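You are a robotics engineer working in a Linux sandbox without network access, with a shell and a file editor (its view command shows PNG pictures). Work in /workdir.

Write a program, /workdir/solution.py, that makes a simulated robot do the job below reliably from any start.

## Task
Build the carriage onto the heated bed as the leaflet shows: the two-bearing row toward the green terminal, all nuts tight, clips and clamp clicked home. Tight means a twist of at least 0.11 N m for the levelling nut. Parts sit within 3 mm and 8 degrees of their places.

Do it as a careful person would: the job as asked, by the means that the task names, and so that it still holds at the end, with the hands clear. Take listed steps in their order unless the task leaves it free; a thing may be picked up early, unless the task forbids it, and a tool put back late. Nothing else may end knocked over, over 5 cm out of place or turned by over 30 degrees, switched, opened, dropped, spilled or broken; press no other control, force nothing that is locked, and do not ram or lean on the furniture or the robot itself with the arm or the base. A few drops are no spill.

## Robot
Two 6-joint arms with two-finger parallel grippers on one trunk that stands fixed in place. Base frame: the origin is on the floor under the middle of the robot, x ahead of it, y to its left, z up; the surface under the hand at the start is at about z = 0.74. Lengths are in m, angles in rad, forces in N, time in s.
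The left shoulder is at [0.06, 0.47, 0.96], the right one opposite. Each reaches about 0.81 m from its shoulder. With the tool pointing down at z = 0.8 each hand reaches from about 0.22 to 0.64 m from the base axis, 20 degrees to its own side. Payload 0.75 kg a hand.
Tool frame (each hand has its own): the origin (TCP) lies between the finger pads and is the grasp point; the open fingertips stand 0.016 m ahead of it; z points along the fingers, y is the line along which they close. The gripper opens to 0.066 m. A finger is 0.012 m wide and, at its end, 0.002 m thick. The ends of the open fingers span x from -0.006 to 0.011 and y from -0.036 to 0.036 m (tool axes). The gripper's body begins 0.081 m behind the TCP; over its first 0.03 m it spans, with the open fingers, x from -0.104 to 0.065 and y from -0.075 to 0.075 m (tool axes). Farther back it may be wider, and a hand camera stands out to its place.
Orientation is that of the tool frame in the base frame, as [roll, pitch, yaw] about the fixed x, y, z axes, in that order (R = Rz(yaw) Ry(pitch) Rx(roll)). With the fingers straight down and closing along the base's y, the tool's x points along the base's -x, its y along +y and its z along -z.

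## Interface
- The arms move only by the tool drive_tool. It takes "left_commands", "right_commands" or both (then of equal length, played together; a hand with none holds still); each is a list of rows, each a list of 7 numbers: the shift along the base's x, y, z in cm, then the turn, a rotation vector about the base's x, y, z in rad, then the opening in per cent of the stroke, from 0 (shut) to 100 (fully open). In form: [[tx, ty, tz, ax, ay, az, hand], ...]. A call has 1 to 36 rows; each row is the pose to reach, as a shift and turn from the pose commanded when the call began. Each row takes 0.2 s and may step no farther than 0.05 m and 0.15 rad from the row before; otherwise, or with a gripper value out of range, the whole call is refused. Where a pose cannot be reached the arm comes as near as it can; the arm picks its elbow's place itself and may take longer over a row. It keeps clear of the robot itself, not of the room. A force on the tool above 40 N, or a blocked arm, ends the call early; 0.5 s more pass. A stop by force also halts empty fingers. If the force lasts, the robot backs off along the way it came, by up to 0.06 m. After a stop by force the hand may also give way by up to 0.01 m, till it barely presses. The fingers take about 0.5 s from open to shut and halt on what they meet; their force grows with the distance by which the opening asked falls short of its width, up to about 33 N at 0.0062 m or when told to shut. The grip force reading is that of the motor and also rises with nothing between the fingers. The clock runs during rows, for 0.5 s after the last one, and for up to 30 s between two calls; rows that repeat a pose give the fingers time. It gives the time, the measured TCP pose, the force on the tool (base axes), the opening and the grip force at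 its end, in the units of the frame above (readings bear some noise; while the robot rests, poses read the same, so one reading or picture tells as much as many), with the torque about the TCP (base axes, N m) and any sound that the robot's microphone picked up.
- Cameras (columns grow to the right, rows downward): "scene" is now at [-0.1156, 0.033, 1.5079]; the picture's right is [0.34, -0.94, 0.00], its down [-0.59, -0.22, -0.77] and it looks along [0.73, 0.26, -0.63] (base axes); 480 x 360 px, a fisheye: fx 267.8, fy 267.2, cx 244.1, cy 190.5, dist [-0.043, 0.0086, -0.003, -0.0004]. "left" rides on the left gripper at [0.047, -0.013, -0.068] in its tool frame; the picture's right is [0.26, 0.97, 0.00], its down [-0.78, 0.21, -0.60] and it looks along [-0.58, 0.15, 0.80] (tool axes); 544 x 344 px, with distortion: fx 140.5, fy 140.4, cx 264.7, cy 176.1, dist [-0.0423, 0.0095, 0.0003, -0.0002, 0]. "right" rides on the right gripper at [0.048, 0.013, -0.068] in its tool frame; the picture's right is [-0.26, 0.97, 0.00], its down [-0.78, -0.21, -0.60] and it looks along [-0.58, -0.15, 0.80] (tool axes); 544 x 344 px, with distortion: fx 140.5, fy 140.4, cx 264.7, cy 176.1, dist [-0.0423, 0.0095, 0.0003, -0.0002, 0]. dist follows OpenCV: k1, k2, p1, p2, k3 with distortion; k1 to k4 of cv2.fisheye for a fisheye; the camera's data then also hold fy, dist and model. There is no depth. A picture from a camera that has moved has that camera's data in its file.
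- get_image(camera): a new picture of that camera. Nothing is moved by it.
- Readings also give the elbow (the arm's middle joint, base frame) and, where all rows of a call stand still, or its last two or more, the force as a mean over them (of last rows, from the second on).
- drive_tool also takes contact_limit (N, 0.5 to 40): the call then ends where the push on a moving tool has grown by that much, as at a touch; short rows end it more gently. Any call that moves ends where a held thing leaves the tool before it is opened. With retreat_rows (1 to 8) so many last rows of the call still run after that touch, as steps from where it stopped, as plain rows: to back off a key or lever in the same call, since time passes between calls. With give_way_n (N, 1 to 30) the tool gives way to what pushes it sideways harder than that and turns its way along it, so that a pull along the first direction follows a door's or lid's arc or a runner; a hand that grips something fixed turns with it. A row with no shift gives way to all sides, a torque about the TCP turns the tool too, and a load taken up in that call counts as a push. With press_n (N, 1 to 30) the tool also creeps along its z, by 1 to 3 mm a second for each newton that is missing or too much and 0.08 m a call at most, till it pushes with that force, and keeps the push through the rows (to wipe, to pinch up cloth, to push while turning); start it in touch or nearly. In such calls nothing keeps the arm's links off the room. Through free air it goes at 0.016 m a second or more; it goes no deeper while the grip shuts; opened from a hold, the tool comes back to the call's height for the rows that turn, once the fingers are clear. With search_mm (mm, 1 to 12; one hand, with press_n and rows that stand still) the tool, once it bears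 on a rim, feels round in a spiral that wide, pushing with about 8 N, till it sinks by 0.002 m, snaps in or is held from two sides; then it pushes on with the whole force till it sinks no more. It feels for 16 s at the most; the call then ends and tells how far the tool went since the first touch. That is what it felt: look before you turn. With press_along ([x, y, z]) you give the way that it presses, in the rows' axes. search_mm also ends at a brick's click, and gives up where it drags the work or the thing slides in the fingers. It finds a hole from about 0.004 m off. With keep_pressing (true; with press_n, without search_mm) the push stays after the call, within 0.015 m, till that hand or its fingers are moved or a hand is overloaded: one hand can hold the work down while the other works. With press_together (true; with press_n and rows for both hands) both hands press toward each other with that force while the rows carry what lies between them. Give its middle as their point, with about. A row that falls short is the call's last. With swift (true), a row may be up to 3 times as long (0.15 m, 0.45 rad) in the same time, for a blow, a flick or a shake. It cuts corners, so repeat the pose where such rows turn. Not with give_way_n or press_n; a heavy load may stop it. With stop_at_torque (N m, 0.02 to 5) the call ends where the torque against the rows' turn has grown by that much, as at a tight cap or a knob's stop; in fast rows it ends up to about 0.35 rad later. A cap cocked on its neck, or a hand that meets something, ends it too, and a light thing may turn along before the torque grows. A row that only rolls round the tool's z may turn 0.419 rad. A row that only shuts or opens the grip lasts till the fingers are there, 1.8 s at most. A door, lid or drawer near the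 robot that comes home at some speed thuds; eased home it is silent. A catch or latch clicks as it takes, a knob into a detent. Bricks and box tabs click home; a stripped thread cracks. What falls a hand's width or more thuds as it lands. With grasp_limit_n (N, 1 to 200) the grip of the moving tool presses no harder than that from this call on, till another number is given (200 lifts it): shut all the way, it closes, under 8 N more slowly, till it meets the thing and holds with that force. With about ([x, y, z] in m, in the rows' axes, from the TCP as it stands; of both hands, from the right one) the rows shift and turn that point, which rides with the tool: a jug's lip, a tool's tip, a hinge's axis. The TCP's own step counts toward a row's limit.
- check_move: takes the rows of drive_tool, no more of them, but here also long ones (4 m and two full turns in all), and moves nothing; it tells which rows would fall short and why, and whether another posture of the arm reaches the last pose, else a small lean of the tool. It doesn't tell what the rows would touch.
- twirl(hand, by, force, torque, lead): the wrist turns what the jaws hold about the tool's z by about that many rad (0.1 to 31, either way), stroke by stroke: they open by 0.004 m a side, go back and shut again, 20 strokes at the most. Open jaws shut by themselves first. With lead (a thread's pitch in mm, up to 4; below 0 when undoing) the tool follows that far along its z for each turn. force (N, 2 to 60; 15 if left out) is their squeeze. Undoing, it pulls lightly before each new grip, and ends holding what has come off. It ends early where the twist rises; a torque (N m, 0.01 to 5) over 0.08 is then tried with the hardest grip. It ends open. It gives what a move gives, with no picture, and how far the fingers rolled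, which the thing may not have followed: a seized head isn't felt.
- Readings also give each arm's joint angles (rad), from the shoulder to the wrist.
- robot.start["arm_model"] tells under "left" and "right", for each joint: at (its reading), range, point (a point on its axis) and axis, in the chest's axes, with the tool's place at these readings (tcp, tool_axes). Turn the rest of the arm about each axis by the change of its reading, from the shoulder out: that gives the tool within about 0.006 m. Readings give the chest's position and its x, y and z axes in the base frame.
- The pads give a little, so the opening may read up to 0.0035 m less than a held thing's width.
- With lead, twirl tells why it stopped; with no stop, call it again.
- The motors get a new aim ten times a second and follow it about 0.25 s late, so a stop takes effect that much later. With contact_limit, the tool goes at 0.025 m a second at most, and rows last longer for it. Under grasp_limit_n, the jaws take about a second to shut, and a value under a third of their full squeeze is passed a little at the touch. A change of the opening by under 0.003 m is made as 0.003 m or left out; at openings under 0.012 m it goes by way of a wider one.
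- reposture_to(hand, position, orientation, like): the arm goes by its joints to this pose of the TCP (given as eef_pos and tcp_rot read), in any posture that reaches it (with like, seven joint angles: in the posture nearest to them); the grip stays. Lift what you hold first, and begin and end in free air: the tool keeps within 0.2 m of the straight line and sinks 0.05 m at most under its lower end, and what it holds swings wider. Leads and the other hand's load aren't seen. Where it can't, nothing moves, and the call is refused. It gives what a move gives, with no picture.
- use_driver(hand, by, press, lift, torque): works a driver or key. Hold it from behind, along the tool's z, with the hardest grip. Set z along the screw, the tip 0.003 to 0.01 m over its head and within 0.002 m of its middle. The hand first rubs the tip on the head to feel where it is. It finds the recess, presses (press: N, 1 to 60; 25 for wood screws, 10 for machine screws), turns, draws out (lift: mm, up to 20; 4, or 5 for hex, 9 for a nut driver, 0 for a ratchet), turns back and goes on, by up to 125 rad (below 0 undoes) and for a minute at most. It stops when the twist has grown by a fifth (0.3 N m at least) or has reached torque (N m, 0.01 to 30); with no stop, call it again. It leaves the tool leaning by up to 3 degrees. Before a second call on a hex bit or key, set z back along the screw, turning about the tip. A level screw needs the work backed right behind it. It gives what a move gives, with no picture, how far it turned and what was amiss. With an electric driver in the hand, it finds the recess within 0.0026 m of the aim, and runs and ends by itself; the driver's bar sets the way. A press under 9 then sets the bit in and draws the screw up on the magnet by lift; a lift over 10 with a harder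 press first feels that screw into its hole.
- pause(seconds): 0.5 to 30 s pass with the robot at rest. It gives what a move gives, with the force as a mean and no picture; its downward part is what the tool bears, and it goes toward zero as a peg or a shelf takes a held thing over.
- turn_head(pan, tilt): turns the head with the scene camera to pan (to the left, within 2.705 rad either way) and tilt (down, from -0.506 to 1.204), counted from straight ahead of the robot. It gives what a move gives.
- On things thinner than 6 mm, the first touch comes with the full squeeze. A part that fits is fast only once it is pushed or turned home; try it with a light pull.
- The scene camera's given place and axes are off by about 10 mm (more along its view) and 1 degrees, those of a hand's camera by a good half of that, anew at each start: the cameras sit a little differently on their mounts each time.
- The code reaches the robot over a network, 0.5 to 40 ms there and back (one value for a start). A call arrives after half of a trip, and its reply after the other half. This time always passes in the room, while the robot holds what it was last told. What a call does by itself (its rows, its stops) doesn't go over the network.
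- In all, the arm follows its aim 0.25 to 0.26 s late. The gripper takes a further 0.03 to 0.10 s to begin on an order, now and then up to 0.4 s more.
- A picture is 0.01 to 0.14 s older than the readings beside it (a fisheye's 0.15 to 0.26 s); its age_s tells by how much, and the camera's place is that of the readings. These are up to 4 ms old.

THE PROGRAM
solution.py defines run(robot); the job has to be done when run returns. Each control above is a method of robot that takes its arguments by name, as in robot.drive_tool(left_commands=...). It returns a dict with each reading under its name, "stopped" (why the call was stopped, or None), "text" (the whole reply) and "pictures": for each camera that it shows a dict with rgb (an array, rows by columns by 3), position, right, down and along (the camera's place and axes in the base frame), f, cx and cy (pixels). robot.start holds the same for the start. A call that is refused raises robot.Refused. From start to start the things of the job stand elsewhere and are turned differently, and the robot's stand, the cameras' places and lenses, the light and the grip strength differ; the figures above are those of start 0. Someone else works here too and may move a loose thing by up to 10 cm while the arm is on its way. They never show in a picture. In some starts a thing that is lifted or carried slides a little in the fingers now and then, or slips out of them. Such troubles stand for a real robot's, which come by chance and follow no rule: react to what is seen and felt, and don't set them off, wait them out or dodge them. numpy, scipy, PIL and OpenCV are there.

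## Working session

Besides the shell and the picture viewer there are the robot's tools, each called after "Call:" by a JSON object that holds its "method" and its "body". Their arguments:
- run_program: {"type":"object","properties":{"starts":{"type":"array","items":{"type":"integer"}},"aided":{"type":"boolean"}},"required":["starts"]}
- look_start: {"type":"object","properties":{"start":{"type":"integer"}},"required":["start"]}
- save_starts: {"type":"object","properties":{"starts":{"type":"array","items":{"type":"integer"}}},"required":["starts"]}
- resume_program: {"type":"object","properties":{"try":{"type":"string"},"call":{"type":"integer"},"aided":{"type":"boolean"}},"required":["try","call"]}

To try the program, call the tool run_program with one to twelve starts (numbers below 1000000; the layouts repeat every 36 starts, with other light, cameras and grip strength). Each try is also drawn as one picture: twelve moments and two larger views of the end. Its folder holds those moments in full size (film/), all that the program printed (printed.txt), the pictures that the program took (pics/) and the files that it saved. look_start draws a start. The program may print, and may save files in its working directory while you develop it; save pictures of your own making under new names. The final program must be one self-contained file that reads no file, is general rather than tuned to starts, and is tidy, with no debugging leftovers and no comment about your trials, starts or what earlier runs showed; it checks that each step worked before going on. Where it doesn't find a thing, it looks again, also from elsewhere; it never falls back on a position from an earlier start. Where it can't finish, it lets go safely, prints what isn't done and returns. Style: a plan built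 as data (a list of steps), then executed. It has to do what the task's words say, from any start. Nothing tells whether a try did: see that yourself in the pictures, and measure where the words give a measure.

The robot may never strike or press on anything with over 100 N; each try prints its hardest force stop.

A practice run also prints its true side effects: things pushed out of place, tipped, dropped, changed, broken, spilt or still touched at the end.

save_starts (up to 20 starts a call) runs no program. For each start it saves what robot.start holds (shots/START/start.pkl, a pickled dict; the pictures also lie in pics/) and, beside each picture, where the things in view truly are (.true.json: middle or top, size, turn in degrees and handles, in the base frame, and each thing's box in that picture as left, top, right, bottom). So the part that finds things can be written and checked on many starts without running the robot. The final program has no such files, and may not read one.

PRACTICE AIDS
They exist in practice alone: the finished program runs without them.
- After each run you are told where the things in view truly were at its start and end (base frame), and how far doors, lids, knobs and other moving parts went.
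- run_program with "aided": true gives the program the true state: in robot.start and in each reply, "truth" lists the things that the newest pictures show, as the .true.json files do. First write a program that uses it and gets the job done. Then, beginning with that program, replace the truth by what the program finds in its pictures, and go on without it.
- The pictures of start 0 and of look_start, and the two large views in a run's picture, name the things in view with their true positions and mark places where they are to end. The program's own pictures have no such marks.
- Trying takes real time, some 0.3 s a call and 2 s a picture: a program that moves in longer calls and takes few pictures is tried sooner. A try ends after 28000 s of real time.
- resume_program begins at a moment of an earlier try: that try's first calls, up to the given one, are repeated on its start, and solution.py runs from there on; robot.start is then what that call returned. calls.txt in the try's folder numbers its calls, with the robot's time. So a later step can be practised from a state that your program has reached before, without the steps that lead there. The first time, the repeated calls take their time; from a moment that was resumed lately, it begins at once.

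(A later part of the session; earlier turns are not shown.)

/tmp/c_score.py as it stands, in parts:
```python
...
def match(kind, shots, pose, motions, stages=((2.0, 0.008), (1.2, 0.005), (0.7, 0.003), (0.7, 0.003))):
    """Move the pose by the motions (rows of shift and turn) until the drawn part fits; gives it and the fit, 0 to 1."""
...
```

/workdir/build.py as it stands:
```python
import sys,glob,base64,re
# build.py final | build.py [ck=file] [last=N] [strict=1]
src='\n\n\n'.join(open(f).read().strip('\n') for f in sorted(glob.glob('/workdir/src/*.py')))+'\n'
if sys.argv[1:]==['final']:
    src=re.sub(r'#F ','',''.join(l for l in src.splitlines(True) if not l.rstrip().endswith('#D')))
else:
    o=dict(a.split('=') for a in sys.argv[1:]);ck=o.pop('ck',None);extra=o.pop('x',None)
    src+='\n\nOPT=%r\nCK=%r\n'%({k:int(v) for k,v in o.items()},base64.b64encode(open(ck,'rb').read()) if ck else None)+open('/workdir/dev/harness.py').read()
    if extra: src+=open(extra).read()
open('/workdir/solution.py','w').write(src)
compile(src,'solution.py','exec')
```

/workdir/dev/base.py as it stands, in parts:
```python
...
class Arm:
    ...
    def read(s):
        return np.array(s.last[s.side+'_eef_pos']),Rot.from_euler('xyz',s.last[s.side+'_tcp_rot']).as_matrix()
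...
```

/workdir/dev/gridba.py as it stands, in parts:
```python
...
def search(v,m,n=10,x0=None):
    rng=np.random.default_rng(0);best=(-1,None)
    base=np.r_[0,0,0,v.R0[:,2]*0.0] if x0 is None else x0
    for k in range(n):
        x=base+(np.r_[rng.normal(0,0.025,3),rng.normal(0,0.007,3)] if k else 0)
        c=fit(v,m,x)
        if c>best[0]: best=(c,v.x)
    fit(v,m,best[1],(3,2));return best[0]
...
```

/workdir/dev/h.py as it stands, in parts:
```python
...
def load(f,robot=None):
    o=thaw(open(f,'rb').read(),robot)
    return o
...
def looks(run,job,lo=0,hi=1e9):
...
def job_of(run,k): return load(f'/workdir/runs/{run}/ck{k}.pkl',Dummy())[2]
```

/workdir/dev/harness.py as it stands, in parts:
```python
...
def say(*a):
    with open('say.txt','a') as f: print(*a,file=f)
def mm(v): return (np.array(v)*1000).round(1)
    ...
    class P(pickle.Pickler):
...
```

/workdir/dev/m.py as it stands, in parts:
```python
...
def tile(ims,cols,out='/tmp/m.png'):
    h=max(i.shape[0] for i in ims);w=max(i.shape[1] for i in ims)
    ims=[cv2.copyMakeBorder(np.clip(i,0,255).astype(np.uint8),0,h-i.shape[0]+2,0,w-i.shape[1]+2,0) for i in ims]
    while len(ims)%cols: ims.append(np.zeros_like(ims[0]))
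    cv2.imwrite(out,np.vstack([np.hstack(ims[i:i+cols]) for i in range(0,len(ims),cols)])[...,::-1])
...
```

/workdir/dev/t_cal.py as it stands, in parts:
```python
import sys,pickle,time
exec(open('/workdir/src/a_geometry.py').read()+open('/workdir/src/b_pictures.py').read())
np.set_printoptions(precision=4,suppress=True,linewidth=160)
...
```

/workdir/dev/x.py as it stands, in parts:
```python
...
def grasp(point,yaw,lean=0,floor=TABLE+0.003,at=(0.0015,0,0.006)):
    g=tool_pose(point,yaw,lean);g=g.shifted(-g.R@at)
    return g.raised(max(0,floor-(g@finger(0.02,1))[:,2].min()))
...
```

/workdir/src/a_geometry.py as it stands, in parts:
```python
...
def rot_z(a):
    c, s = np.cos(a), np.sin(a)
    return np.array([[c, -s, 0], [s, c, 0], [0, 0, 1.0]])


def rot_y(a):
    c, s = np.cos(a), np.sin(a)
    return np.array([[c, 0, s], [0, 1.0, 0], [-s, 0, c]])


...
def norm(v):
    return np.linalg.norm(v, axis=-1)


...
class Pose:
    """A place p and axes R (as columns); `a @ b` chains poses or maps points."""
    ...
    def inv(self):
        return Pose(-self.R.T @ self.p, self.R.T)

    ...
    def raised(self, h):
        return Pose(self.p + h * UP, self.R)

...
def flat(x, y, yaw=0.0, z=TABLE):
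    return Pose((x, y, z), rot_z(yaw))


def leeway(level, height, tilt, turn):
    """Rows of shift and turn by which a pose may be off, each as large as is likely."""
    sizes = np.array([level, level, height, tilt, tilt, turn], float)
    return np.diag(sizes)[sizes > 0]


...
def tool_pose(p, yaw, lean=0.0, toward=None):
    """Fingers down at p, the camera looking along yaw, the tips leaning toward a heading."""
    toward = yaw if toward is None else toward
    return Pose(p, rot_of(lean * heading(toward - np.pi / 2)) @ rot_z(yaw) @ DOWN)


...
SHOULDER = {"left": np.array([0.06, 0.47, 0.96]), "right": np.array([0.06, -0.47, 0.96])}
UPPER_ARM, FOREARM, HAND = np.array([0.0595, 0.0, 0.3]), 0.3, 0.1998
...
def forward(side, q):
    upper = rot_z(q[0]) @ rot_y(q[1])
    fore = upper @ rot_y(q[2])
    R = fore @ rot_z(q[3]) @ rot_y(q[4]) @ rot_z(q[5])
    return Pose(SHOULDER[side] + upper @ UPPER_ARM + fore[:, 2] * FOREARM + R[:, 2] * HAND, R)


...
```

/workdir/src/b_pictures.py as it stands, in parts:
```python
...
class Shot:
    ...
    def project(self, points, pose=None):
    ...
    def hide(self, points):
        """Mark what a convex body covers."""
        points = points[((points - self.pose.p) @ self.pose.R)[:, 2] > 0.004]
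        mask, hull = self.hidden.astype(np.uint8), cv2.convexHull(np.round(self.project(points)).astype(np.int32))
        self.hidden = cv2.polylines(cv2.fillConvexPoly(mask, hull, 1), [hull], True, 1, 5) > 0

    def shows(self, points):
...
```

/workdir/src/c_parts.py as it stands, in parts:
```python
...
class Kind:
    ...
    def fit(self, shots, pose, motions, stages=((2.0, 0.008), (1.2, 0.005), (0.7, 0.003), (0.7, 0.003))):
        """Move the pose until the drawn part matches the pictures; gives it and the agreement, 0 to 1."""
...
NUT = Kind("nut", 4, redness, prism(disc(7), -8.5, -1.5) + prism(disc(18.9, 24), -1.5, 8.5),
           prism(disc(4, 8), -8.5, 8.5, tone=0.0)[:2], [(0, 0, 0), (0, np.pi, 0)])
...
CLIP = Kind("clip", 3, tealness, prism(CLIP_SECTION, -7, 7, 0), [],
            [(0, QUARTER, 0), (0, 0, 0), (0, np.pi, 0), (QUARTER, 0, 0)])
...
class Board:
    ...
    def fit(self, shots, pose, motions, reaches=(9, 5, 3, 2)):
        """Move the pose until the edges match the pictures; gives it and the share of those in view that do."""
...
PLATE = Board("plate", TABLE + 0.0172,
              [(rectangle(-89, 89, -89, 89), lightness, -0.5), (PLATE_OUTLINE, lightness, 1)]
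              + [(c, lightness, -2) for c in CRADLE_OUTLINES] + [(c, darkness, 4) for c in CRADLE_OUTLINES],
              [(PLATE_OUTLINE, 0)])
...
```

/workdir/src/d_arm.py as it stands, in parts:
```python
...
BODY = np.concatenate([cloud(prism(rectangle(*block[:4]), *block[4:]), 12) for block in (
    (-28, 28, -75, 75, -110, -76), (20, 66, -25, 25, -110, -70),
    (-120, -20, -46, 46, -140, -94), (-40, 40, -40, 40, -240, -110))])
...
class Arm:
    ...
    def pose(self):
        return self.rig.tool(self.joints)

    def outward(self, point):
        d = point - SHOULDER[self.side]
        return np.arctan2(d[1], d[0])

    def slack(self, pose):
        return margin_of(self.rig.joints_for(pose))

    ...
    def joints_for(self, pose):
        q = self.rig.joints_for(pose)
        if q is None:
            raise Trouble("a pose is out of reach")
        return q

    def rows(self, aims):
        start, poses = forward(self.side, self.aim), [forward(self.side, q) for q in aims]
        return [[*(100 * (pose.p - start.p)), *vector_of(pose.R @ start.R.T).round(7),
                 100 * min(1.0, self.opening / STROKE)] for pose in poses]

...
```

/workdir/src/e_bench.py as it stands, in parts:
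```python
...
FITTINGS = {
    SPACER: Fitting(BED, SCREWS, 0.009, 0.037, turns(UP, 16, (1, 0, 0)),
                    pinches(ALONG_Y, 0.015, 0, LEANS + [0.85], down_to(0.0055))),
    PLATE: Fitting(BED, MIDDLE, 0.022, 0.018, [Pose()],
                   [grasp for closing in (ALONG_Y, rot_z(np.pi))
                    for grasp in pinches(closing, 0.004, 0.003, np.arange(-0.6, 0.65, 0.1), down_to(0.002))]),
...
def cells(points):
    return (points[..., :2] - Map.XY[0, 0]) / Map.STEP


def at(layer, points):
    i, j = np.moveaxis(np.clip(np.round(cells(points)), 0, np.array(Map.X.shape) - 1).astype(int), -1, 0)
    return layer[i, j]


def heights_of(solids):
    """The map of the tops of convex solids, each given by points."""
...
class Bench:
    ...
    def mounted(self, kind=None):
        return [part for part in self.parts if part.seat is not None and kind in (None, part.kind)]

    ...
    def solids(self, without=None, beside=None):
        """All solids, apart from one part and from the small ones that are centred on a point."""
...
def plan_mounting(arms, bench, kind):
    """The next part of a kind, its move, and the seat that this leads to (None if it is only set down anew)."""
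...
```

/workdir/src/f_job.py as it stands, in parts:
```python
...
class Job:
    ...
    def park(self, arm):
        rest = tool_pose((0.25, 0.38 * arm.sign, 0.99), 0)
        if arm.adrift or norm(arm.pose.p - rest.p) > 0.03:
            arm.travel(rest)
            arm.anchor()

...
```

```bash
cd /workdir; python3 - <<'E'
def sub(f,a,b,n=1):
    s=open(f).read(); assert s.count(a)>=1,(f,a); assert n==0 or s.count(a)==n,(f,a,s.count(a)); open(f,'w').write(s.replace(a,b))
sub('src/b_pictures.py','''        mask, hull = self.hidden.astype(np.uint8), cv2.convexHull(np.round(self.project(points)).astype(np.int32))
        self.hidden = cv2.polylines(cv2.fillConvexPoly(mask, hull, 1), [hull], True, 1, 5) > 0
''','''        if len(points):
            mask, hull = self.hidden.astype(np.uint8), cv2.convexHull(np.round(self.project(points)).astype(np.int32))
            self.hidden = cv2.polylines(cv2.fillConvexPoly(mask, hull, 1), [hull], True, 1, 5) > 0
''')
E
cat > dev/lg <<'E'
#!/bin/bash
# lg run lo hi : log lines with call numbers in range
awk -v lo=$2 -v hi=$3 '{ if (match($0,/\[[0-9]+\]/)) n=substr($0,RSTART+1,RLENGTH-2)+0; if (n>=lo && n<=hi) print }' /workdir/runs/$1/say.txt | grep -v "^stock\|^board" | sed 's/  */ /g; s/\[ /[/g; s/ \]/]/g; s/; the commanded pose.*//' | cut -c1-${4:-150}
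E
chmod +x dev/lg; dev/lg 039_start1 282 300; echo; dev/lg 039_start3 232 250; echo; dev/lg 039_start1 478 505
```

```text
 [283] hover 0.98 [-0.2 -0.1 0.] T[1 4 0]
 [284] down r miss [-0.3 -1.3 -1.8] 0.2 F [0.9 -0.2 2.9] w 0.0302
 [285] down r miss [-0.6 -1. -1.4] 0.5 F [-6. -8.9 2.3] w 0.0302
 [289] base bed 0 [10. 14.] 0.96 [0.2 0.1 0.] -0.23 T[0 3 17]
 [290] hold spacer 0.96 [-1. 0.2 -0.2] w 0.0142 T[0 3 2]
 [293] tap [0. 0.] h 33.4 xy [0.8 -0.3] F 3.5 G[1 0 36] t0 y143
 [294] low h 20.5 F 21.7 G[1 1 24] t10 y156
 [296] tap [-1.2 0.1] h 32.3 xy [-1.6 0.7] F 2.7 G[1 1 36] t11 y156
 ! 297 stopped in row 7 (right hand): the force on the tool passed its limit at 40 N (the readings are from after the stop)
TROUBLE [297] put on spacer 4: stopped in row 7 (right hand): the force on the tool passed its limit at 40 N (the readings are from after the stop)

 [232] hover 0.97 [0.4 -0.3 0.] T[-1 3 0]
 [233] down r miss [-0.1 -1.6 -3.3] 0.3 F [-10.5 -9. 3.] w 0.0301
 [234] down r miss [-2.1 0.4 0.1] 0.1 F [-10.8 -7.9 3.3] w 0.0301
 [235] down r miss [0. -0.3 -0.1] 0.1 F [-11.1 -8.2 2.8] w 0.0301
 joint route right [0.6525 0.9448 0.8595 -0.2966 1.0342 -2.3298] [0.6444 0.9344 0.8798 0.3881 1.3993 1.4075]
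 [240] base bed 0 [18. 11.] 0.93 [0.1 0.6 0.] -0.03 T[-2 2 17]
 [241] hold spacer 0.96 [-0.4 0.2 -0.5] w 0.0143 T[-1 3 2]t1
 [244] tap [0. 0.] h 33.7 xy [0.3 0.5] F 2.9 G[1 1 36] t0 y-155
 ! 245 stopped in row 7 (right hand): the force on the tool passed its limit at 40 N (the readings are from after the stop)
TROUBLE [245] put on spacer 4: stopped in row 7 (right hand): the force on the tool passed its limit at 40 N (the readings are from after the stop)

 [480] seated nut 0.97 [-1.8 -2.6 0.] G[0 0 0] t0 y-95
== 10 put on nut 4 call 480 t 741 real 1144
[480] take nut right [618.1 -187. 748.5] 0.8 leans -0.72 -0.72
 [483] hover 0.98 [0.8 -0.6 0.] T[0 5 0]
 [484] down r miss [1.4 0.3 1.3] 0.6 F [-8.1 -6.5 3.5] w 0.054
 [493] base bed 2.4 [22. 1.] 0.55 [-0.9 -0. 0.] -0.9 T[0 2 17]
 [494] hold nut 0.96 [0. -0.1 0.5] w 0.0384 T[-1 4 -1]t1
 [497] tap [0. 0.] h 35.7 xy [7.5 -0.6] F 2.0 G[8 2 35] t2 y-171
 [498] tap [-1.5 0.3] h 32.2 xy [7.8 -4.3] F 5.2 G[8 -3 32] t2 y-170
 [499] tap [-2. 1.2] h 33.3 xy [7.7 -3.3] F 4.1 G[8 -2 33] t3 y-171
 [500] tap [-2.3 1.6] h 33.7 xy [8.5 -2.5] F 3.2 G[9 -1 33] t2 y-171
 [501] tap [-2.4 1.9] h 33.0 xy [7.4 -3.1] F 4.2 G[8 -1 33] t3 y-171
 [502] tap [-2.5 2.1] h 33.8 xy [7.6 -2.4] F 3.7 G[8 0 34] t2 y-171
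 [503] tap [-2.6 2.2] h 35.1 xy [7.9 -2.] F 2.8 G[8 0 35] t2 y-171
 [504] tap [-2.6 2.3] h 34.4 xy [6.6 -2.1] F 4.7 G[7 0 34] t2 y-171
 [505] tap [-2.7 2.4] h 34.4 xy [7.6 -2.1] F 1.4 G[8 0 34] t2 y-171
```

```bash
cd /workdir; dev/lg 039_start5 252 265; dev/lg 039_start5 338 350; dev/lg 039_start5 420 440; echo; dev/lg 039_start30 222 235;  dev/lg 039_start30 305 325
```

```text
 [253] seated spacer 0.83 [-0.2 -0.2 0.] G[0 0 1] t0 y-31
== 6 put on the plate call 253 t 416 real 546
 joint route left [-0.8361 0.7795 1.1316 0.1238 1.1207 2.2402] [-0.9027 0.7866 1.1182 -0.1857 1.0963 -2.4147]
 [256] base bed 0 [18. 18.] 0.89 [0.4 -0. 0.] -0.06 T[-4 -4 17]
[256] take plate left [501.7 243.4 757.2] 0.4 leans -0.2 -0.2
 [259] hover 0.97 [-0.4 -0. 0.] T[-3 -4 5]
 [260] down l miss [0.4 -0.1 -0.2] 0.1 F [2.1 -1.1 4.] w 0.015
 ! 263 stopped in row 1 (left hand): the held thing left the tool
TROUBLE [263] put on the plate: stopped in row 1 (left hand): the held thing left the tool
 [342] base bed 0 [14. 25.] 0.9 [-0.7 0.2 0.] -0.08 T[-4 -4 17]
[342] take plate left [499.3 243.8 757.2] 0.4 leans -0.2 -0.2
 [345] hover 0.88 [-0.4 0.2 0.] T[-3 -4 5]
 [346] down l miss [-0.8 0.3 -0.7] 0.4 F [1. -1.2 1.9] w 0.0147
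 ! 349 stopped in row 1 (left hand): the held thing left the tool
TROUBLE [349] put on the plate: stopped in row 1 (left hand): the held thing left the tool
 [428] base bed 0 [15. 25.] 0.92 [-0.4 -0. 0.] 0.03 T[-4 -4 17]
[428] take plate left [494.8 244.9 757.2] 0.4 leans -0.2 -0.2
 [431] hover 0.91 [-0.4 0.1 0.] T[-3 -4 5]
 [432] down l miss [0.7 0.3 0.3] 0.4 F [0.7 -1.4 2.1] w 0.0148
 [436] hold plate 0.83 [-0.1 -0.4 -3.] w 0.0044 T[-4 -3 6]t1
 [439] tap [0. 0.] h 12.8 xy [-0. 0.2] F 0.8 G[0 0 18] t1 y-91
 [440] low h 0.1 F 1.0 G[0 0 6] t0 y-91

 [223] seated spacer 0.83 [-1.2 -0.1 0.] G[-1 0 1] t0 y7
== 6 put on the plate call 223 t 371 real 555
 [227] base bed 0 [17. 15.] 0.91 [-0.2 -0.2 0.] -0.0 T[-3 5 17]
[227] take plate left [516.6 198.4 757.2] 0.39 leans -0.2 -0.2
 [230] hover 0.83 [0.6 -0.2 0.] T[-6 7 5]
 [231] down l miss [-0. -0.6 -0.1] 0.2 F [-0.2 -0.4 3.1] w 0.0154
 ! 233 stopped in row 5 (left hand): the held thing left the tool
TROUBLE [233] put on the plate: stopped in row 5 (left hand): the held thing left the tool
 [312] base bed 0 [14. 24.] 0.95 [0.8 -0.6 0.] -0.17 T[-4 6 17]
[312] take plate left [516. 203.3 757.2] 0.39 leans -0.2 -0.2
 [315] hover 0.88 [0.6 0. 0.] T[-7 7 5]
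 [316] down l miss [-0.5 -0.2 -0.8] 0.4 F [1. -0.2 2.] w 0.0154
 [320] hold plate 0.88 [-0.6 -0.4 -0.1] w 0.0046 T[-3 6 5]
 [323] tap [0. 0.] h 17.9 xy [1. -2.6] F 5.9 G[3 -3 23] t0 y90
 [324] tap [-0.5 1.3] h 11.6 xy [-1.5 1.2] F -0.9 G[0 1 17] t1 y90
 [325] low h 0.6 F 2.3 G[0 0 6] t0 y90
```

```bash
cd /workdir; dev/lg 039_start6 560 690 120 | grep -v turned | head -75
```

```text
== 15 lay in bearing 1 call 565 t 893 real 1577
[565] take bearing right [477.4 -315.1 752.] 0.07 leans 0.0 -0.2
 [568] hover 0.92 [1.8 -0.3 0.] T[-2 -1 0]t90
 rack 0.85 [-1.7 -0.4 0.] T[1 0 0]t90
 [569] down r miss [0.1 -0.1 -1.1] 0.3 F [2.1 1.2 2.7] w 0.0598
 [573] base plate 0 [11. 14.] 0.69 [-8.2 1.6 0.] 0.56 T[2 -5 5]
 [574] hold bearing 0.97 [0.1 -0.4 -0.] w 0.0442 T[1 0 0]t90
 [577] tap [0. 0.] h 4.9 xy [1.6 -0.] F 8.0 G[-2 6 6] t89 y170
 [578] tap [-1.2 0.] h 4.9 xy [1.8 0.9] F 7.6 G[-2 7 6] t90 y170
 [579] tap [-1.9 -0.3] h 4.9 xy [1.5 -0.2] F 7.8 G[-2 6 6] t89 y170
 [580] tap [-2.3 -0.2] h 4.7 xy [1.8 1.2] F 6.7 G[-2 7 6] t89 y169
 [581] tap [-2.5 -0.5] h 0.6 xy [2.5 -4.7] F 0.9 G[-1 1 1] t90 y171
 [584] seated bearing 0.93 [2.3 -4.5 0.] G[0 1 1] t90 y172
== 16 lay in bearing 2 call 584 t 919 real 1606
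[584] take bearing right [435.4 -316.7 752.] 0.07 leans 0.0 -0.2
 [587] hover 0.86 [-0.3 -0.3 0.] T[1 -1 0]t90
 rack 0.88 [-0.3 -0.2 0.] T[1 -1 0]t90
 [588] down r miss [0.2 -1.8 0.4] 0.4 F [1.9 1.1 2.6] w 0.0602
 [595] base plate 1.2 [15. 17.] 0.66 [-0.2 0.4 0.] -0.17 T[3 -5 5]
 [596] hold bearing 0.94 [-0.7 0.4 2.3] w 0.0442 T[2 -1 -2]t89
 [599] tap [0. 0.] h 5.1 xy [1. -0.3] F 7.3 G[0 4 6] t90 y171
 [600] tap [-0.9 0.5] h 5.1 xy [-0.7 0.7] F 6.9 G[-2 5 6] t89 y171
 [601] tap [-0.8 -0.8] h 5.2 xy [-0.9 -0.7] F 6.8 G[-2 4 6] t90 y171
 [602] tap [0.5 1.2] h 5.1 xy [1.3 2.3] F 7.4 G[0 7 6] t90 y171
 [603] tap [-0. -1.8] h 0.8 xy [0.7 -3.5] F -0.6 G[-1 1 2] t90 y171
 [606] seated bearing 0.91 [0.7 -3.5 0.] G[0 1 1] t90 y173
== 17 lay in bearing 3 call 606 t 950 real 1638
[606] take bearing right [396. -318. 752.] 0.37 leans 0.0 -0.2
 [609] hover 0.88 [-1.4 -0.4 0.] T[0 -1 0]t90
 rack 0.88 [-1.6 -0.3 0.] T[1 -1 0]t90
 [610] down r miss [-1.7 -0.2 -1.] 0.2 F [2.4 0.3 3.2] w 0.0602
 [617] base plate 1.2 [23. 20.] 0.45 [0.5 -0.3 0.] 0.04 T[2 -5 5]
 [618] hold bearing 0.96 [-0.5 -0.8 -0.1] w 0.0442 T[1 0 1]t90
 [621] tap [0. 0.] h 4.5 xy [2.4 -0.7] F 8.2 G[-3 2 6] t89 y169
 [622] tap [-1.2 0.4] h 4.0 xy [2.5 -1.2] F 8.4 G[-3 2 5] t89 y165
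 [623] tap [-1.8 0.8] h 4.2 xy [2.5 0.7] F 6.5 G[-3 4 6] t88 y164
 [624] tap [-2.1 0.6] h 4.0 xy [2.5 -1.1] F 6.4 G[-3 2 5] t88 y164
 [625] tap [-2.3 0.8] h 4.4 xy [2.4 1.] F 6.6 G[-2 4 6] t89 y164
 [626] tap [-2.4 0.6] h 4.2 xy [2.2 -0.8] F 6.1 G[-3 2 6] t89 y165
 [627] tap [-2.5 0.7] h 4.3 xy [2.2 -0.3] F 6.6 G[-3 3 6] t89 y165
 [628] tap [-2.5 0.8] h 4.1 xy [2.3 0.2] F 5.2 G[-3 3 6] t89 y165
 [629] tap [-3. 0.8] h 4.2 xy [2.3 0.2] F 6.4 G[-3 3 6] t89 y165
 [630] tap [-3. 0.7] h 4.1 xy [2.3 -0.2] F 6.2 G[-3 3 6] t88 y163
 [631] tap [-3.1 0.8] h 4.2 xy [2. -0.8] F 5.8 G[-3 2 6] t89 y164
 [632] tap [-3.1 0.8] h 7.4 xy [-2.3 1.] F 11.0 G[-7 4 9] t90 y171
 [633] tap [-3. 0.8] h 4.7 xy [1.5 -0.5] F 3.5 G[-3 3 6] t89 y169
 [634] tap [-3. 0.8] h 2.8 xy [2.3 -2.5] F 5.1 G[-3 1 5] t90 y170
 [637] seated bearing 0.95 [1.7 -2.8 0.] G[-2 0 1] t90 y172
== 18 click home clip 1 call 637 t 996 real 1699
[639] take clip left [429.3 7.9 747.] 0.72 leans 0.72 -0.85
 [642] hover 0.98 [0.9 1.4 0.] T[2 -1 0]t90
 [643] down l miss [-1.6 -0.1 -0.5] 0.5 F [-9.2 7.3 4.] w 0.0445
 joint route left [-0.6628 0.9409 0.9844 -0.7354 1.2212 1.6797] [-0.995 0.912 1.1096 -0.82 0.7354 -1.7457]
 [653] base plate 2.4 [18. 21.] 0.61 [-0.7 0.2 0.] 0.08 T[3 -4 5]
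 [654] hold clip 0.99 [0.1 0.1 -0.4] w 0.0285 T[1 -1 0]t6
 [657] tap [0. 0.] h 9.5 xy [-23. -13.] F 7.1 G[-25 -7 11] t15 y73
 [658] tap [1.5 1.5] h 8.4 xy [-23.3 -14.6] F 6.3 G[-25 -9 10] t17 y74
 [659] tap [2. 2.] h 8.9 xy [-23.1 -13.8] F 5.8 G[-25 -8 10] t18 y74
 [660] tap [2.3 2.3] h 8.6 xy [-23.4 -14.6] F 5.8 G[-25 -9 10] t18 y74
 [661] tap [2.4 2.4] h 9.0 xy [-23. -13.5] F 5.2 G[-25 -7 10] t19 y74
 [662] tap [2.5 2.5] h 9.0 xy [-22.9 -13.6] F 5.6 G[-24 -7 10] t18 y74
 [663] tap [2.6 2.6] h 8.9 xy [-22.9 -13.6] F 5.4 G[-24 -7 10] t18 y74
 [664] tap [2.6 2.6] h 8.7 xy [-22.7 -13.8] F 4.9 G[-24 -8 10] t19 y73
 [665] tap [2.7 2.7] h 9.0 xy [-22.7 -13.3] F 4.7 G[-24 -7 10] t18 y73
 [666] tap [2.7 2.7] h 8.9 xy [-22.7 -13.5] F 5.7 G[-24 -7 10] t18 y73
 [667] tap [2.7 2.7] h 9.2 xy [-22.4 -12.5] F 3.0 G[-24 -6 11] t18 y74
 [668] tap [2.7 2.7] h 8.9 xy [-22.3 -13.] F 6.5 G[-24 -7 11] t18 y73
 [669] tap [2.8 2.8] h 8.9 xy [-22.3 -13.4] F 6.8 G[-25 -8 10] t18 y73
 [670] tap [2.8 2.8] h 8.9 xy [-22.2 -13.5] F 6.4 G[-25 -8 10] t18 y73
 [671] tap [2.8 2.8] h 8.9 xy [-22.3 -13.3] F 4.7 G[-25 -7 10] t18 y73
 [672] tap [2.8 2.8] h 8.9 xy [-22.3 -13.5] F 5.0 G[-25 -8 10] t18 y73
 [673] tap [2.8 2.8] h 8.9 xy [-22.1 -13.4] F 4.9 G[-25 -8 10] t18 y73
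 [674] tap [2.8 2.8] h 9.0 xy [-22. -13.] F 3.9 G[-25 -7 10] t18 y73
 [675] tap [2.8 2.8] h 9.2 xy [-21.8 -12.8] F 6.3 G[-24 -7 11] t18 y73
 [676] tap [2.9 2.9] h 9.3 xy [-21.8 -12.4] F 5.3 G[-24 -6 11] t18 y73
```

```bash
cd /workdir; cat > dev/x4.py <<'E'

def _run(robot):
    job=Job(robot);rng=np.random.default_rng(0);out=[];t0=time.time()
    for a in job.arms: job.park(a)
    while len(out)<700:
        arm=job.arms[len(out)%2]
        p=np.array([rng.uniform(0.26,0.5),-arm.sign*rng.uniform(-0.15,0.25),rng.uniform(0.755,0.84)])
        lean=rng.uniform(0,0.87);toward=arm.outward(p)+rng.normal(0,0.6);yaw=toward+rng.choice([0,np.pi])
        T=tool_pose(p,yaw,lean,toward)
        if arm.slack(T)<0.06: continue
        q=arm.joints_for(T);arm.opening=0.04
        aims=[arm.aim+(q-arm.aim)*s for s in (0.33,0.66,1)]
        r=robot.check_move(**{arm.side+'_commands':arm.rows(aims)})
        if len(out)<6: say({k:v for k,v in r.items()})
        out.append((arm.side,q,r['text']))
    pickle.dump(out,open('cm.pkl','wb'));say(time.time()-t0)
E
python3 build.py x=dev/x4.py; grep -A8 "== 6" runs/033_start5/say.txt | cut -c1-140; cd dev; cat > t_base.py <<'E'
from h import *
# t_base.py run ck call board
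run,k,n=sys.argv[1],int(sys.argv[2]),[int(x) for x in sys.argv[3].split(',')]
j=job_of(run,k);L=looks(run,j,min(n),max(n));ims=[]
for c in n:
    sh=L[c];t=[t for t in sh.truth if 'bed' in t['name']][0]
    im=np.clip(sh.rgb,0,255).astype(np.uint8).copy();im=cv2.resize(im,None,fx=1.5,fy=1.5,interpolation=cv2.INTER_CUBIC)
    for P,col in((j.bench.plate.pose,(255,0,255)),):
        for e in sh.project(P@PLATE.edges): cv2.circle(im,tuple(np.round((e.mean(0)+.5)*1.5-.5).astype(int)),1,col,-1)
    ims.append(im)
tile(ims,2)
E
python3 t_base.py 039_start6 16 573,591,593,596
```

```text
== 6 put on the plate call 238 t 411 real 545
   joint route left [-0.8409  0.7671  1.1537  0.1277  1.1178  2.2365] [-0.906   0.7807  1.1286 -0.183   1.09   -2.4291]
  [241] base bed 0.89 [0.4 0.7 0. ] 0.01 T[-4 -5 17]
[241] take plate left [501.6 243.7 757.2] 0.4 leans -0.2 -0.2
  [244] hover 0.97 [-0.6  0.3  0. ] T[-3 -5  5]
  [245] down l miss [ 0.5 -0.  -0.6] 0.3 F [ 2.3 -1.   3.7] w 0.015
  [252] hold plate 0.82 [-0.2 -0.4 -0.2] w 0.0046 T[-4 -4  5]
  [253] tap [0. 0.] h 12.7 xy [ 0.2 -0.5] F -1.1 G[ 1  1 18] t1 y-90
  [254] low h 0.6 F 0.6 G[1 0 6] t0 y-90Traceback (most recent call last):
  File "/workdir/dev/t_base.py", line 6, in <module>
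    sh=L[c];t=[t for t in sh.truth if 'bed' in t['name']][0]
       ~^^^
KeyError: 591
```

Call:
{"method": "run_program", "body": {"starts": [0], "aided": true}}

```text
start 0: the program ran to its end; ended at 20 s after 704 calls; force stops 0; side effects: none; picture: runs/040_start0/film.png
truly, at the start (base frame, m): heated bed middle [0.537, -0.011, 0.76], turned -91.0 degrees; carriage plate middle [0.498, 0.256, 0.762], turned -101.0 degrees; silicone spacer middle [0.322, 0.106, 0.749], turned -26.0 degrees; silicone spacer middle [0.396, 0.081, 0.749], turned -180.0 degrees; silicone spacer middle [0.394, -0.044, 0.749], turned 157.0 degrees; silicone spacer middle [0.362, 0.29, 0.749], turned 53.0 degrees; linear bearing middle [0.404, -0.196, 0.752], turned -158.0 degrees; linear bearing middle [0.441, -0.181, 0.752], turned -158.0 degrees; linear bearing middle [0.478, -0.165, 0.752], turned -158.0 degrees; levelling nut middle [0.31, -0.091, 0.748], turned -40.0 degrees; levelling nut middle [0.318, -0.247, 0.748], turned 1.0 degrees; levelling nut middle [0.595, -0.193, 0.748], turned 178.0 degrees; levelling nut middle [0.654, -0.222, 0.748], turned -15.0 degrees; bearing clip middle [0.359, 0.166, 0.747], turned 5.0 degrees; bearing clip middle [0.495, -0.269, 0.747], turned -59.0 degrees; bearing clip middle [0.555, -0.25, 0.747], turned -18.0 degrees
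truly, at the end (base frame, m): heated bed middle [0.537, -0.011, 0.76], turned -91.0 degrees; carriage plate middle [0.498, 0.256, 0.762], turned -101.0 degrees; silicone spacer middle [0.322, 0.106, 0.749], turned -26.0 degrees; silicone spacer middle [0.396, 0.081, 0.749], turned -180.0 degrees; silicone spacer middle [0.394, -0.044, 0.749], turned 157.0 degrees; silicone spacer middle [0.362, 0.29, 0.749], turned 53.0 degrees; linear bearing middle [0.404, -0.196, 0.752], turned -158.0 degrees; linear bearing middle [0.441, -0.181, 0.752], turned -158.0 degrees; linear bearing middle [0.478, -0.165, 0.752], turned -158.0 degrees; levelling nut middle [0.31, -0.091, 0.748], turned -40.0 degrees; levelling nut middle [0.318, -0.247, 0.748], turned 1.0 degrees; levelling nut middle [0.595, -0.193, 0.748], turned 178.0 degrees; levelling nut middle [0.654, -0.222, 0.748], turned -15.0 degrees; bearing clip middle [0.359, 0.166, 0.747], turned 5.0 degrees; bearing clip middle [0.495, -0.269, 0.747], turned -59.0 degrees; bearing clip middle [0.555, -0.25, 0.747], turned -18.0 degrees
```

```bash
cd /workdir; cut -c1-420 runs/040_start0/say.txt | tail -3; cd dev; cat > t_cm.py <<'E'
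from h import *
import re,collections
D=pickle.load(open('/workdir/runs/040_start0/cm.pkl','rb'))
c=collections.Counter(re.sub(r'-?\d+\.?\d*','#',t) for _,_,t in D)
for t,n in c.most_common(12): print(n,t[:420])
E
python3 t_cm.py; python3 t_base.py 039_start6 16 573,590,593,596 2>&1 | tail -1; grep -E "^(57[0-4]|59[0-6]) " ../runs/039_start6/calls.txt | tr '\n' ';'
```

```text
{'stopped': None, 'text': 'every row is in reach', 'every row is in reach': '', 'truth': [{'name': 'heated bed', 'centre': [0.537, -0.011, 0.76], 'size': [0.18, 0.18, 0.04], 'yaw': -91.0, 'tilt': 0, 'foot_top_z': [0.74, 0.78]}, {'name': 'carriage plate', 'centre': [0.498, 0.256, 0.762], 'size': [0.166, 0.166, 0.016], 'yaw': -101.0, 'tilt': 0, 'foot_top_z': [0.754, 0.77]}, {'name': 'silicone spacer', 'centre': [0.322,
{'stopped': None, 'text': 'every row is in reach', 'every row is in reach': '', 'truth': [{'name': 'heated bed', 'centre': [0.537, -0.011, 0.76], 'size': [0.18, 0.18, 0.04], 'yaw': -91.0, 'tilt': 0, 'foot_top_z': [0.74, 0.78]}, {'name': 'carriage plate', 'centre': [0.498, 0.256, 0.762], 'size': [0.166, 0.166, 0.016], 'yaw': -101.0, 'tilt': 0, 'foot_top_z': [0.754, 0.77]}, {'name': 'silicone spacer', 'centre': [0.322,
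132.28269457817078
536 every row is in reach
72 right hand would fall short: row # (row #: joint # at its end (# is at the shoulder); short by # m and # rad; another posture of the arm reaches the last pose)
65 left hand would fall short: row # (row #: joint # at its end (# is at the shoulder); short by # m and # rad; another posture of the arm reaches the last pose)
6 left hand would fall short: row # (row #: joint # at its end (# is at the shoulder); short by # m and # rad; no clear posture reaches the last pose from here; it does with the tool turned by [#, #, #] rad about the base axes)
6 right hand would fall short: row # (row #: the arm would meet the robot's body; short by # m and # rad; no clear posture reaches the last pose from here; it does with the tool turned by [#, #, #] rad about the base axes)
6 right hand would fall short: row # (row #: joint # at its end (# is at the shoulder); short by # m and # rad; no clear posture reaches the last pose from here; it does with the tool turned by [#, #, #] rad about the base axes)
2 left hand would fall short: row # (row #: joint # at its end (# is at the shoulder); short by # m and # rad; no clear posture reaches the last pose from here)
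2 right hand would fall short: row # (row #: the arm can't take that pose from this posture; short by # m and # rad; another posture of the arm reaches the last pose)
2 left hand would fall short: row # (row #: the arm would meet the robot's body; short by # m and # rad; no clear posture reaches the last pose from here; it does with the tool turned by [#, #, #] rad about the base axes)
1 left hand would fall short: row # (row #: the arm can't take that pose from this posture; short by # m and # rad; no clear posture reaches the last pose from here; it does with the tool turned by [#, #, #] rad about the base axes)
1 left hand would fall short: row # (row #: the arm can't take that pose from this posture; short by # m and # rad; another posture of the arm reaches the last pose)
1 right hand would fall short: row # (row #: the arm is stretched; short by # m and # rad; another posture of the arm reaches the last pose)
KeyError: 590
570 900.7 s drive_tool;571 902.4 s drive_tool;572 904.5 s drive_tool;573 904.5 s get_image;574 904.5 s get_image;590 927.8 s drive_tool;591 930.3 s drive_tool;592 930.3 s get_image;593 933.1 s drive_tool;594 933.1 s get_image;595 935.4 s drive_tool;596 935.4 s get_image;
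```

```bash
cd /workdir/dev; cat > t_cm.py <<'E'
from h import *
import re,collections
D=pickle.load(open('/workdir/runs/040_start0/cm.pkl','rb'))
def feats(side,q):
    T=forward(side,q);w=T.p-T.R[:,2]*HAND;e=SHOULDER[side]+rot_z(q[0])@rot_y(q[1])@UPPER_ARM
    fa=np.linspace(e,w,10);b=T@BODY;m=np.array([1,np.sign(SHOULDER[side][1]),1])
    return np.r_[e*m,w*m,norm(fa[:,:2]).min(),b[:,0].min(),norm(b[:,:2]).min(),(q*[m[1],1,1,m[1],1,m[1]])]
for side,q,t in D:
    if 'body' in t: print(feats(side,q).round(2),re.search(r'row \d+.*short by [\d.]+',t).group(0)[:14],re.search(r'short by ([\d.]+)',t).group(1))
ok=np.array([feats(s,q) for s,q,t in D if t.startswith('every')])
for k in (6,7,8):
    print(k);print(ok[np.argsort(ok[:,k])[:5]].round(2))
for run,k,n in(('039_start1',10,494),('039_start6',18,654)):
    j=job_of(run,k);sh=looks(run,j,n,n)[n];print(run,feats(sh.side,sh.joints).round(2))
E
python3 t_cm.py; python3 t_base.py 039_start6 16 573,592,594,596
```

```text
[ 0.12  0.27  1.19  0.16  0.14  0.92  0.21  0.09  0.15 -1.28  0.54  2.12  2.23  0.46 -2.63] row 3 (row 3:  0.022
[ 0.14  0.27  1.18  0.2   0.12  0.92  0.23  0.13  0.17 -1.2   0.58  2.    1.89  0.47  0.76] row 3 (row 3:  0.004
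[ 0.13  0.28  1.19  0.17  0.15  0.92  0.23  0.1   0.16 -1.23  0.53  2.14  2.07  0.34  0.67] row 3 (row 3:  0.023
[ 0.14  0.2   1.07  0.21 -0.08  0.97  0.18  0.11  0.12 -1.3   1.01  0.92  0.33  1.21  1.53] row 3 (row 3:  0.004
[ 0.11  0.21  1.12  0.15 -0.03  0.95  0.14  0.09  0.1  -1.39  0.84  1.32  0.94  0.78 -1.63] row 3 (row 3:  0.007
[ 0.13  0.28  1.19  0.18  0.13  0.94  0.22  0.1   0.13 -1.23  0.52  2.04  0.81  0.68  1.04] row 3 (row 3:  0.051
[ 0.11  0.23  1.15  0.16  0.02  0.95  0.16  0.09  0.09 -1.35  0.71  1.6   1.02  0.53 -1.58] row 3 (row 3:  0.022
[ 0.13  0.25  1.16  0.2   0.05  0.95  0.21  0.11  0.12 -1.24  0.66  1.68  0.54  0.8   1.39] row 3 (row 3:  0.029
6
[[ 0.11  0.25  1.17  0.15  0.05  0.96  0.16  0.09  0.09 -1.35  0.61  1.75  1.13  0.8  -2.02]
 [ 0.11  0.25  1.17  0.16  0.04  0.96  0.17  0.1   0.1  -1.33  0.63  1.7   1.07  0.64 -1.77]
 [ 0.13  0.18  1.02  0.2  -0.1   0.93  0.17  0.13  0.16 -1.33  1.18  0.69  0.75  0.71 -1.09]
 [ 0.13  0.18  1.04  0.2  -0.1   0.95  0.18  0.14  0.16 -1.32  1.13  0.72  0.28  0.69 -0.45]
 [ 0.12  0.24  1.15  0.19  0.    0.98  0.18  0.13  0.13 -1.3   0.71  1.47  0.75  0.92 -1.73]]
7
[[ 0.11  0.3   1.21  0.16  0.11  0.97  0.19  0.09  0.14 -1.31  0.44  2.03  1.55  0.47 -2.06]
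 [ 0.11  0.25  1.17  0.15  0.05  0.96  0.16  0.09  0.09 -1.35  0.61  1.75  1.13  0.8  -2.02]
 [ 0.11  0.25  1.17  0.16  0.04  0.96  0.17  0.1   0.1  -1.33  0.63  1.7   1.07  0.64 -1.77]
 [ 0.13  0.25  1.16  0.18  0.08  0.92  0.2   0.12  0.13 -1.27  0.65  1.86  1.02  0.66 -2.03]
 [ 0.12  0.32  1.22  0.19  0.13  1.    0.23  0.13  0.16 -1.21  0.35  2.04  0.9   0.66 -1.76]]
8
[[ 0.11  0.25  1.17  0.15  0.05  0.96  0.16  0.09  0.09 -1.35  0.61  1.75  1.13  0.8  -2.02]
 [ 0.11  0.25  1.17  0.16  0.04  0.96  0.17  0.1   0.1  -1.33  0.63  1.7   1.07  0.64 -1.77]
 [ 0.13  0.22  1.13  0.2   0.02  0.92  0.2   0.13  0.13 -1.27  0.8   1.54  0.95  0.59 -1.64]
 [ 0.13  0.25  1.16  0.18  0.08  0.92  0.2   0.12  0.13 -1.27  0.65  1.86  1.02  0.66 -2.03]
 [ 0.12  0.24  1.15  0.19  0.    0.98  0.18  0.13  0.13 -1.3   0.71  1.47  0.75  0.92 -1.73]]
039_start1 [ 0.13  0.19  1.07  0.2  -0.09  0.99  0.18  0.13  0.16 -1.32  1.02  0.8   0.46  0.72  2.32]
039_start6 [ 0.21  0.24  1.1   0.36  0.02  0.97  0.31  0.26  0.27 -0.99  0.9   1.12 -0.82  0.73 -1.74]
```

View /tmp/m.png

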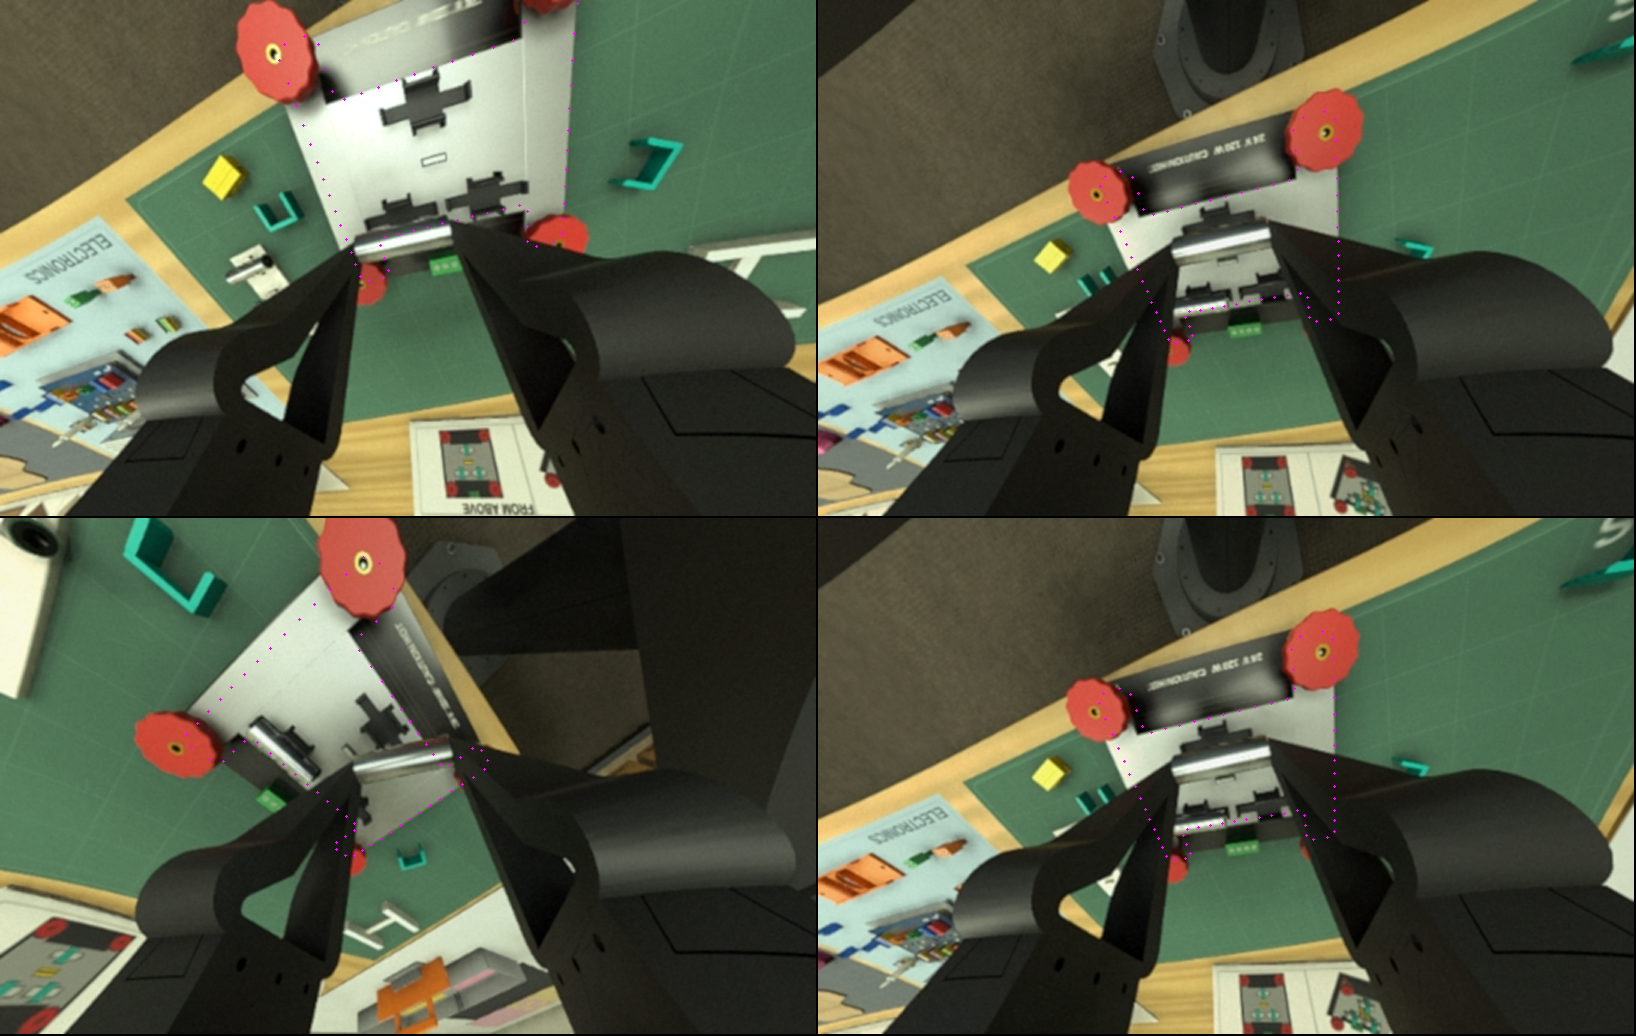

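```bash
cd /workdir/dev; cat > t_b2.py <<'E'
from h import *
run='039_start6';j=job_of(run,16);L=looks(run,j,573,620);b=j.bench
for n in (573,592,594,596,614,616):
    if n not in L: continue
    sh=L[n];t=[t for t in sh.truth if 'plate' in t['name']][0];P=flat(t['centre'][0]-0.001,t['centre'][1],np.radians(t['yaw']),0.765)
    for part in b.mounted(NUT): sh.hide(P@Pose((0,0,-0.022))@FITTINGS[NUT].seats[part.seat].raised(-0.0048)@NUT.points)
    for lw in (leeway(0.003,0,0,0.02),leeway(0.003,0.005,0,0.02)):
        p,s=PLATE.fit([sh],P,lw,(6,4,3,2));print(n,mm(p.p-P.p),np.degrees(p.yaw-P.yaw).round(1),round(s,2),end='   ')
    print(mm(P.inv()@sh.pose.p))
    sh=looks(run,j,n,n)[n]
    for k in range(4):
        N=P@Pose((0,0,-0.022))@FITTINGS[NUT].seats[k].raised(-0.0048)
        p,f=NUT.fit([sh],N,leeway(0.01,0,0,0));p2,f2=NUT.fit([sh],N,leeway(0.01,0.01,0,0));print('    nut',k,mm(p.p-N.p),round(f,2),mm(p2.p-N.p),round(f2,2))
print(mm(b.plate.pose.p-P.p),np.degrees(b.plate.pose.yaw-P.yaw))
E
python3 t_b2.py | head -24;python3 t_b2.py | tail -1
```

```text
573 [0.2 1.  0. ] 0.6 0.84   573 [0.3 0.8 0.4] 0.5 0.88   [ 13.5  -1.9 153.3]
    nut 0 [0. 0. 0.] 0.0 [0. 0. 0.] 0.0
    nut 1 [0.3 0.  0. ] 0.98 [2.5 1.4 3.5] 0.98
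    nut 2 [0.9 1.  0. ] 0.99 [ 1.6  0.6 -1.2] 0.99
    nut 3 [-0.6  1.1  0. ] 0.99 [-0.4  1.3 -0.4] 0.99
592 [0.5 1.4 0. ] 0.6 0.95   592 [0.1 1.1 0.7] 0.5 1.0   [-16.3 -66.6 151.6]
    nut 0 [-0.4  0.5  0. ] 0.99 [-0.4 -0.4  2. ] 0.99
    nut 1 [0.1 0.7 0. ] 0.99 [0.4 2.2 1.9] 0.99
    nut 2 [0.5 1.4 0. ] 0.99 [-2.3  3.2  3. ] 0.99
    nut 3 [0. 0. 0.] 0.0 [0. 0. 0.] 0.0
594 [0.1 1.  0. ] 0.4 0.83   594 [0.2 1.1 0.5] 0.4 0.83   [ 40.3 -42.4 147.4]
    nut 0 [0. 0. 0.] 0.0 [0. 0. 0.] 0.0
    nut 1 [0.7 0.  0. ] 0.98 [1.5 0.9 3.6] 0.99
    nut 2 [0.3 1.1 0. ] 0.99 [-0.7  1.5  1.1] 0.99
    nut 3 [0. 0. 0.] 0.0 [0. 0. 0.] 0.0
596 [0.4 1.  0. ] 0.6 1.0   596 [0.1 0.8 0.6] 0.6 1.0   [-17.1 -66.4 152.5]
    nut 0 [-0.4  0.2  0. ] 0.99 [-0.5 -0.7  1.8] 0.99
    nut 1 [0.2 0.3 0. ] 0.99 [0.5 2.1 2.3] 0.99
    nut 2 [0. 0. 0.] 0.0 [0. 0. 0.] 0.0
    nut 3 [0. 0. 0.] 0.0 [0. 0. 0.] 0.0
614 [0.4 0.9 0. ] 0.1 0.87   614 [0.6 1.  0.5] 0.2 0.87   [-44.3  -6.9 152.4]
    nut 0 [0.6 0.2 0. ] 0.98 [ 1.7 -0.5  2.6] 0.99
    nut 1 [0.8 0.6 0. ] 0.99 [1.4 1.3 0.9] 0.99
    nut 2 [0. 0. 0.] 0.0 [0. 0. 0.] 0.0
[-1.4  5.   0. ] 0.6959270520327513
```

```bash
cd /workdir/dev; cat > t_b3.py <<'E'
from h import *
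run='039_start6';j=job_of(run,18);b=j.bench
part,mv,seat=plan_mounting(j.arms,b,CLIP);T=mv.place
print(mv.arm.side,mv.cost,T.p,T.R,seat)
H=heights_of(b.solids());im=np.dstack([np.clip((H-0.735)*5000,0,255)]*3).astype(np.uint8);im=cv2.resize(im,None,fx=3,fy=3,interpolation=0)
P=T@np.r_[BODY,mv.grasp.narrow]
for p in P[np.argsort(-P[:,2])]:
    c=(cells(p)*3+1).round().astype(int);z=p[2]
    if z<0.81: cv2.circle(im,(int(c[1]),int(c[0])),1,(255,0,0) if z<0.77 else (255,255,0) if z<0.79 else (0,120,255),-1)
tile([im[:700,400:1300]],1);print(P[:,2].min(),(at(H,P)-P[:,2]).max())
E
python3 t_b3.py; ../dev/lg 039_start6 681 975 130 | grep -v "tap" | head -40
```

```text
left 0.717275071089439 [ 0.3443 -0.1098  0.7883] [[-0.0815 -0.9431 -0.0929]
 [-0.6251  0.1268 -0.7127]
 [ 0.7518  0.     -0.6594]] 2
0.7600602092325319 -0.0014891765924093248
 [691] set down l miss [-0.7 1.3 -1.9] 0.4 F [-11.2 9.1 4.8] w 0.0285
[763] take clip left [429.9 6.2 747.] 0.7 leans 0.72 -0.85
 [766] hover 0.98 [0.3 0.2 0.] T[2 -1 0]t90
 [767] down l miss [-0.1 0.4 0.5] 0.1 F [-11. 8.5 4.2] w 0.0435
 joint route left [-0.6692 0.9545 0.9554 -0.728 1.227 1.6671] [-1.0308 1.0284 0.8753 -0.5304 0.9319 -1.8251]
 [777] base plate 2.4 [10. 20.] 0.45 [-3.2 7.3 0.] 0.41 T[7 -12 5]
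 [778] hold clip 0.99 [0.2 0.5 -0.4] w 0.0285 T[1 -1 0]t17
 [782] low h -5.7 F -15.2 G[-34 -2 -5] t1 y80
 [783] press F -10.0 [314. -119.9 782.7] 
 [784] press F -7.1 [314.1 -119.5 782.7] 
 [785] press F -3.8 [314.1 -119.1 782.5] 
 [786] press F 1.9 [314.1 -119.1 782.5] 
 [787] press F 5.8 [314.1 -119.1 782.4] 
 [788] press F 9.4 [314.1 -119.1 782.3] 
 [789] press F 16.2 [314. -118.8 782.] 
 [790] press F 20.0 [314. -118.8 782.] 
 [791] press F 23.4 [314. -118.7 781.9] 
 ! 792 stopped in row 2 (left hand): the force on the tool passed its limit at 42 N (the readings are from after the stop)
TROUBLE [792] click home clip 1: stopped in row 2 (left hand): the force on the tool passed its limit at 42 N (the readings are fr
 [802] set down l miss [-3.2 1.4 -3.1] 0.7 F [-2.3 1.5 3.2] w 0.0285
[874] take clip left [431.9 4.2 747.] 0.76 leans 0.72 -0.85
 [877] hover 0.98 [0.1 0.4 0.] T[2 -2 0]t90
 [878] down l miss [-0.9 0.3 -0.8] 0.2 F [-8.2 6.4 4.3] w 0.0435
TROUBLE [880] click home clip 1: a pose is out of reach
 [891] set down l miss [-0. 0.5 -1.7] 0.1 F [-10.8 7.7 5.2] w 0.0285
[963] take clip right [360.8 -259.6 747.] 0.61 leans 0.85 -0.72
 [966] hover 0.97 [0.3 -0.4 0.] T[1 -1 0]t90
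 [967] down r miss [-2. -2.2 -11.9] 1.6 F [-15.4 -9.6 20.2] w 0.043
TROUBLE [967] click home clip 1: the fingers did not get down beside a clip
END call 975 t 1523 real 2441
```

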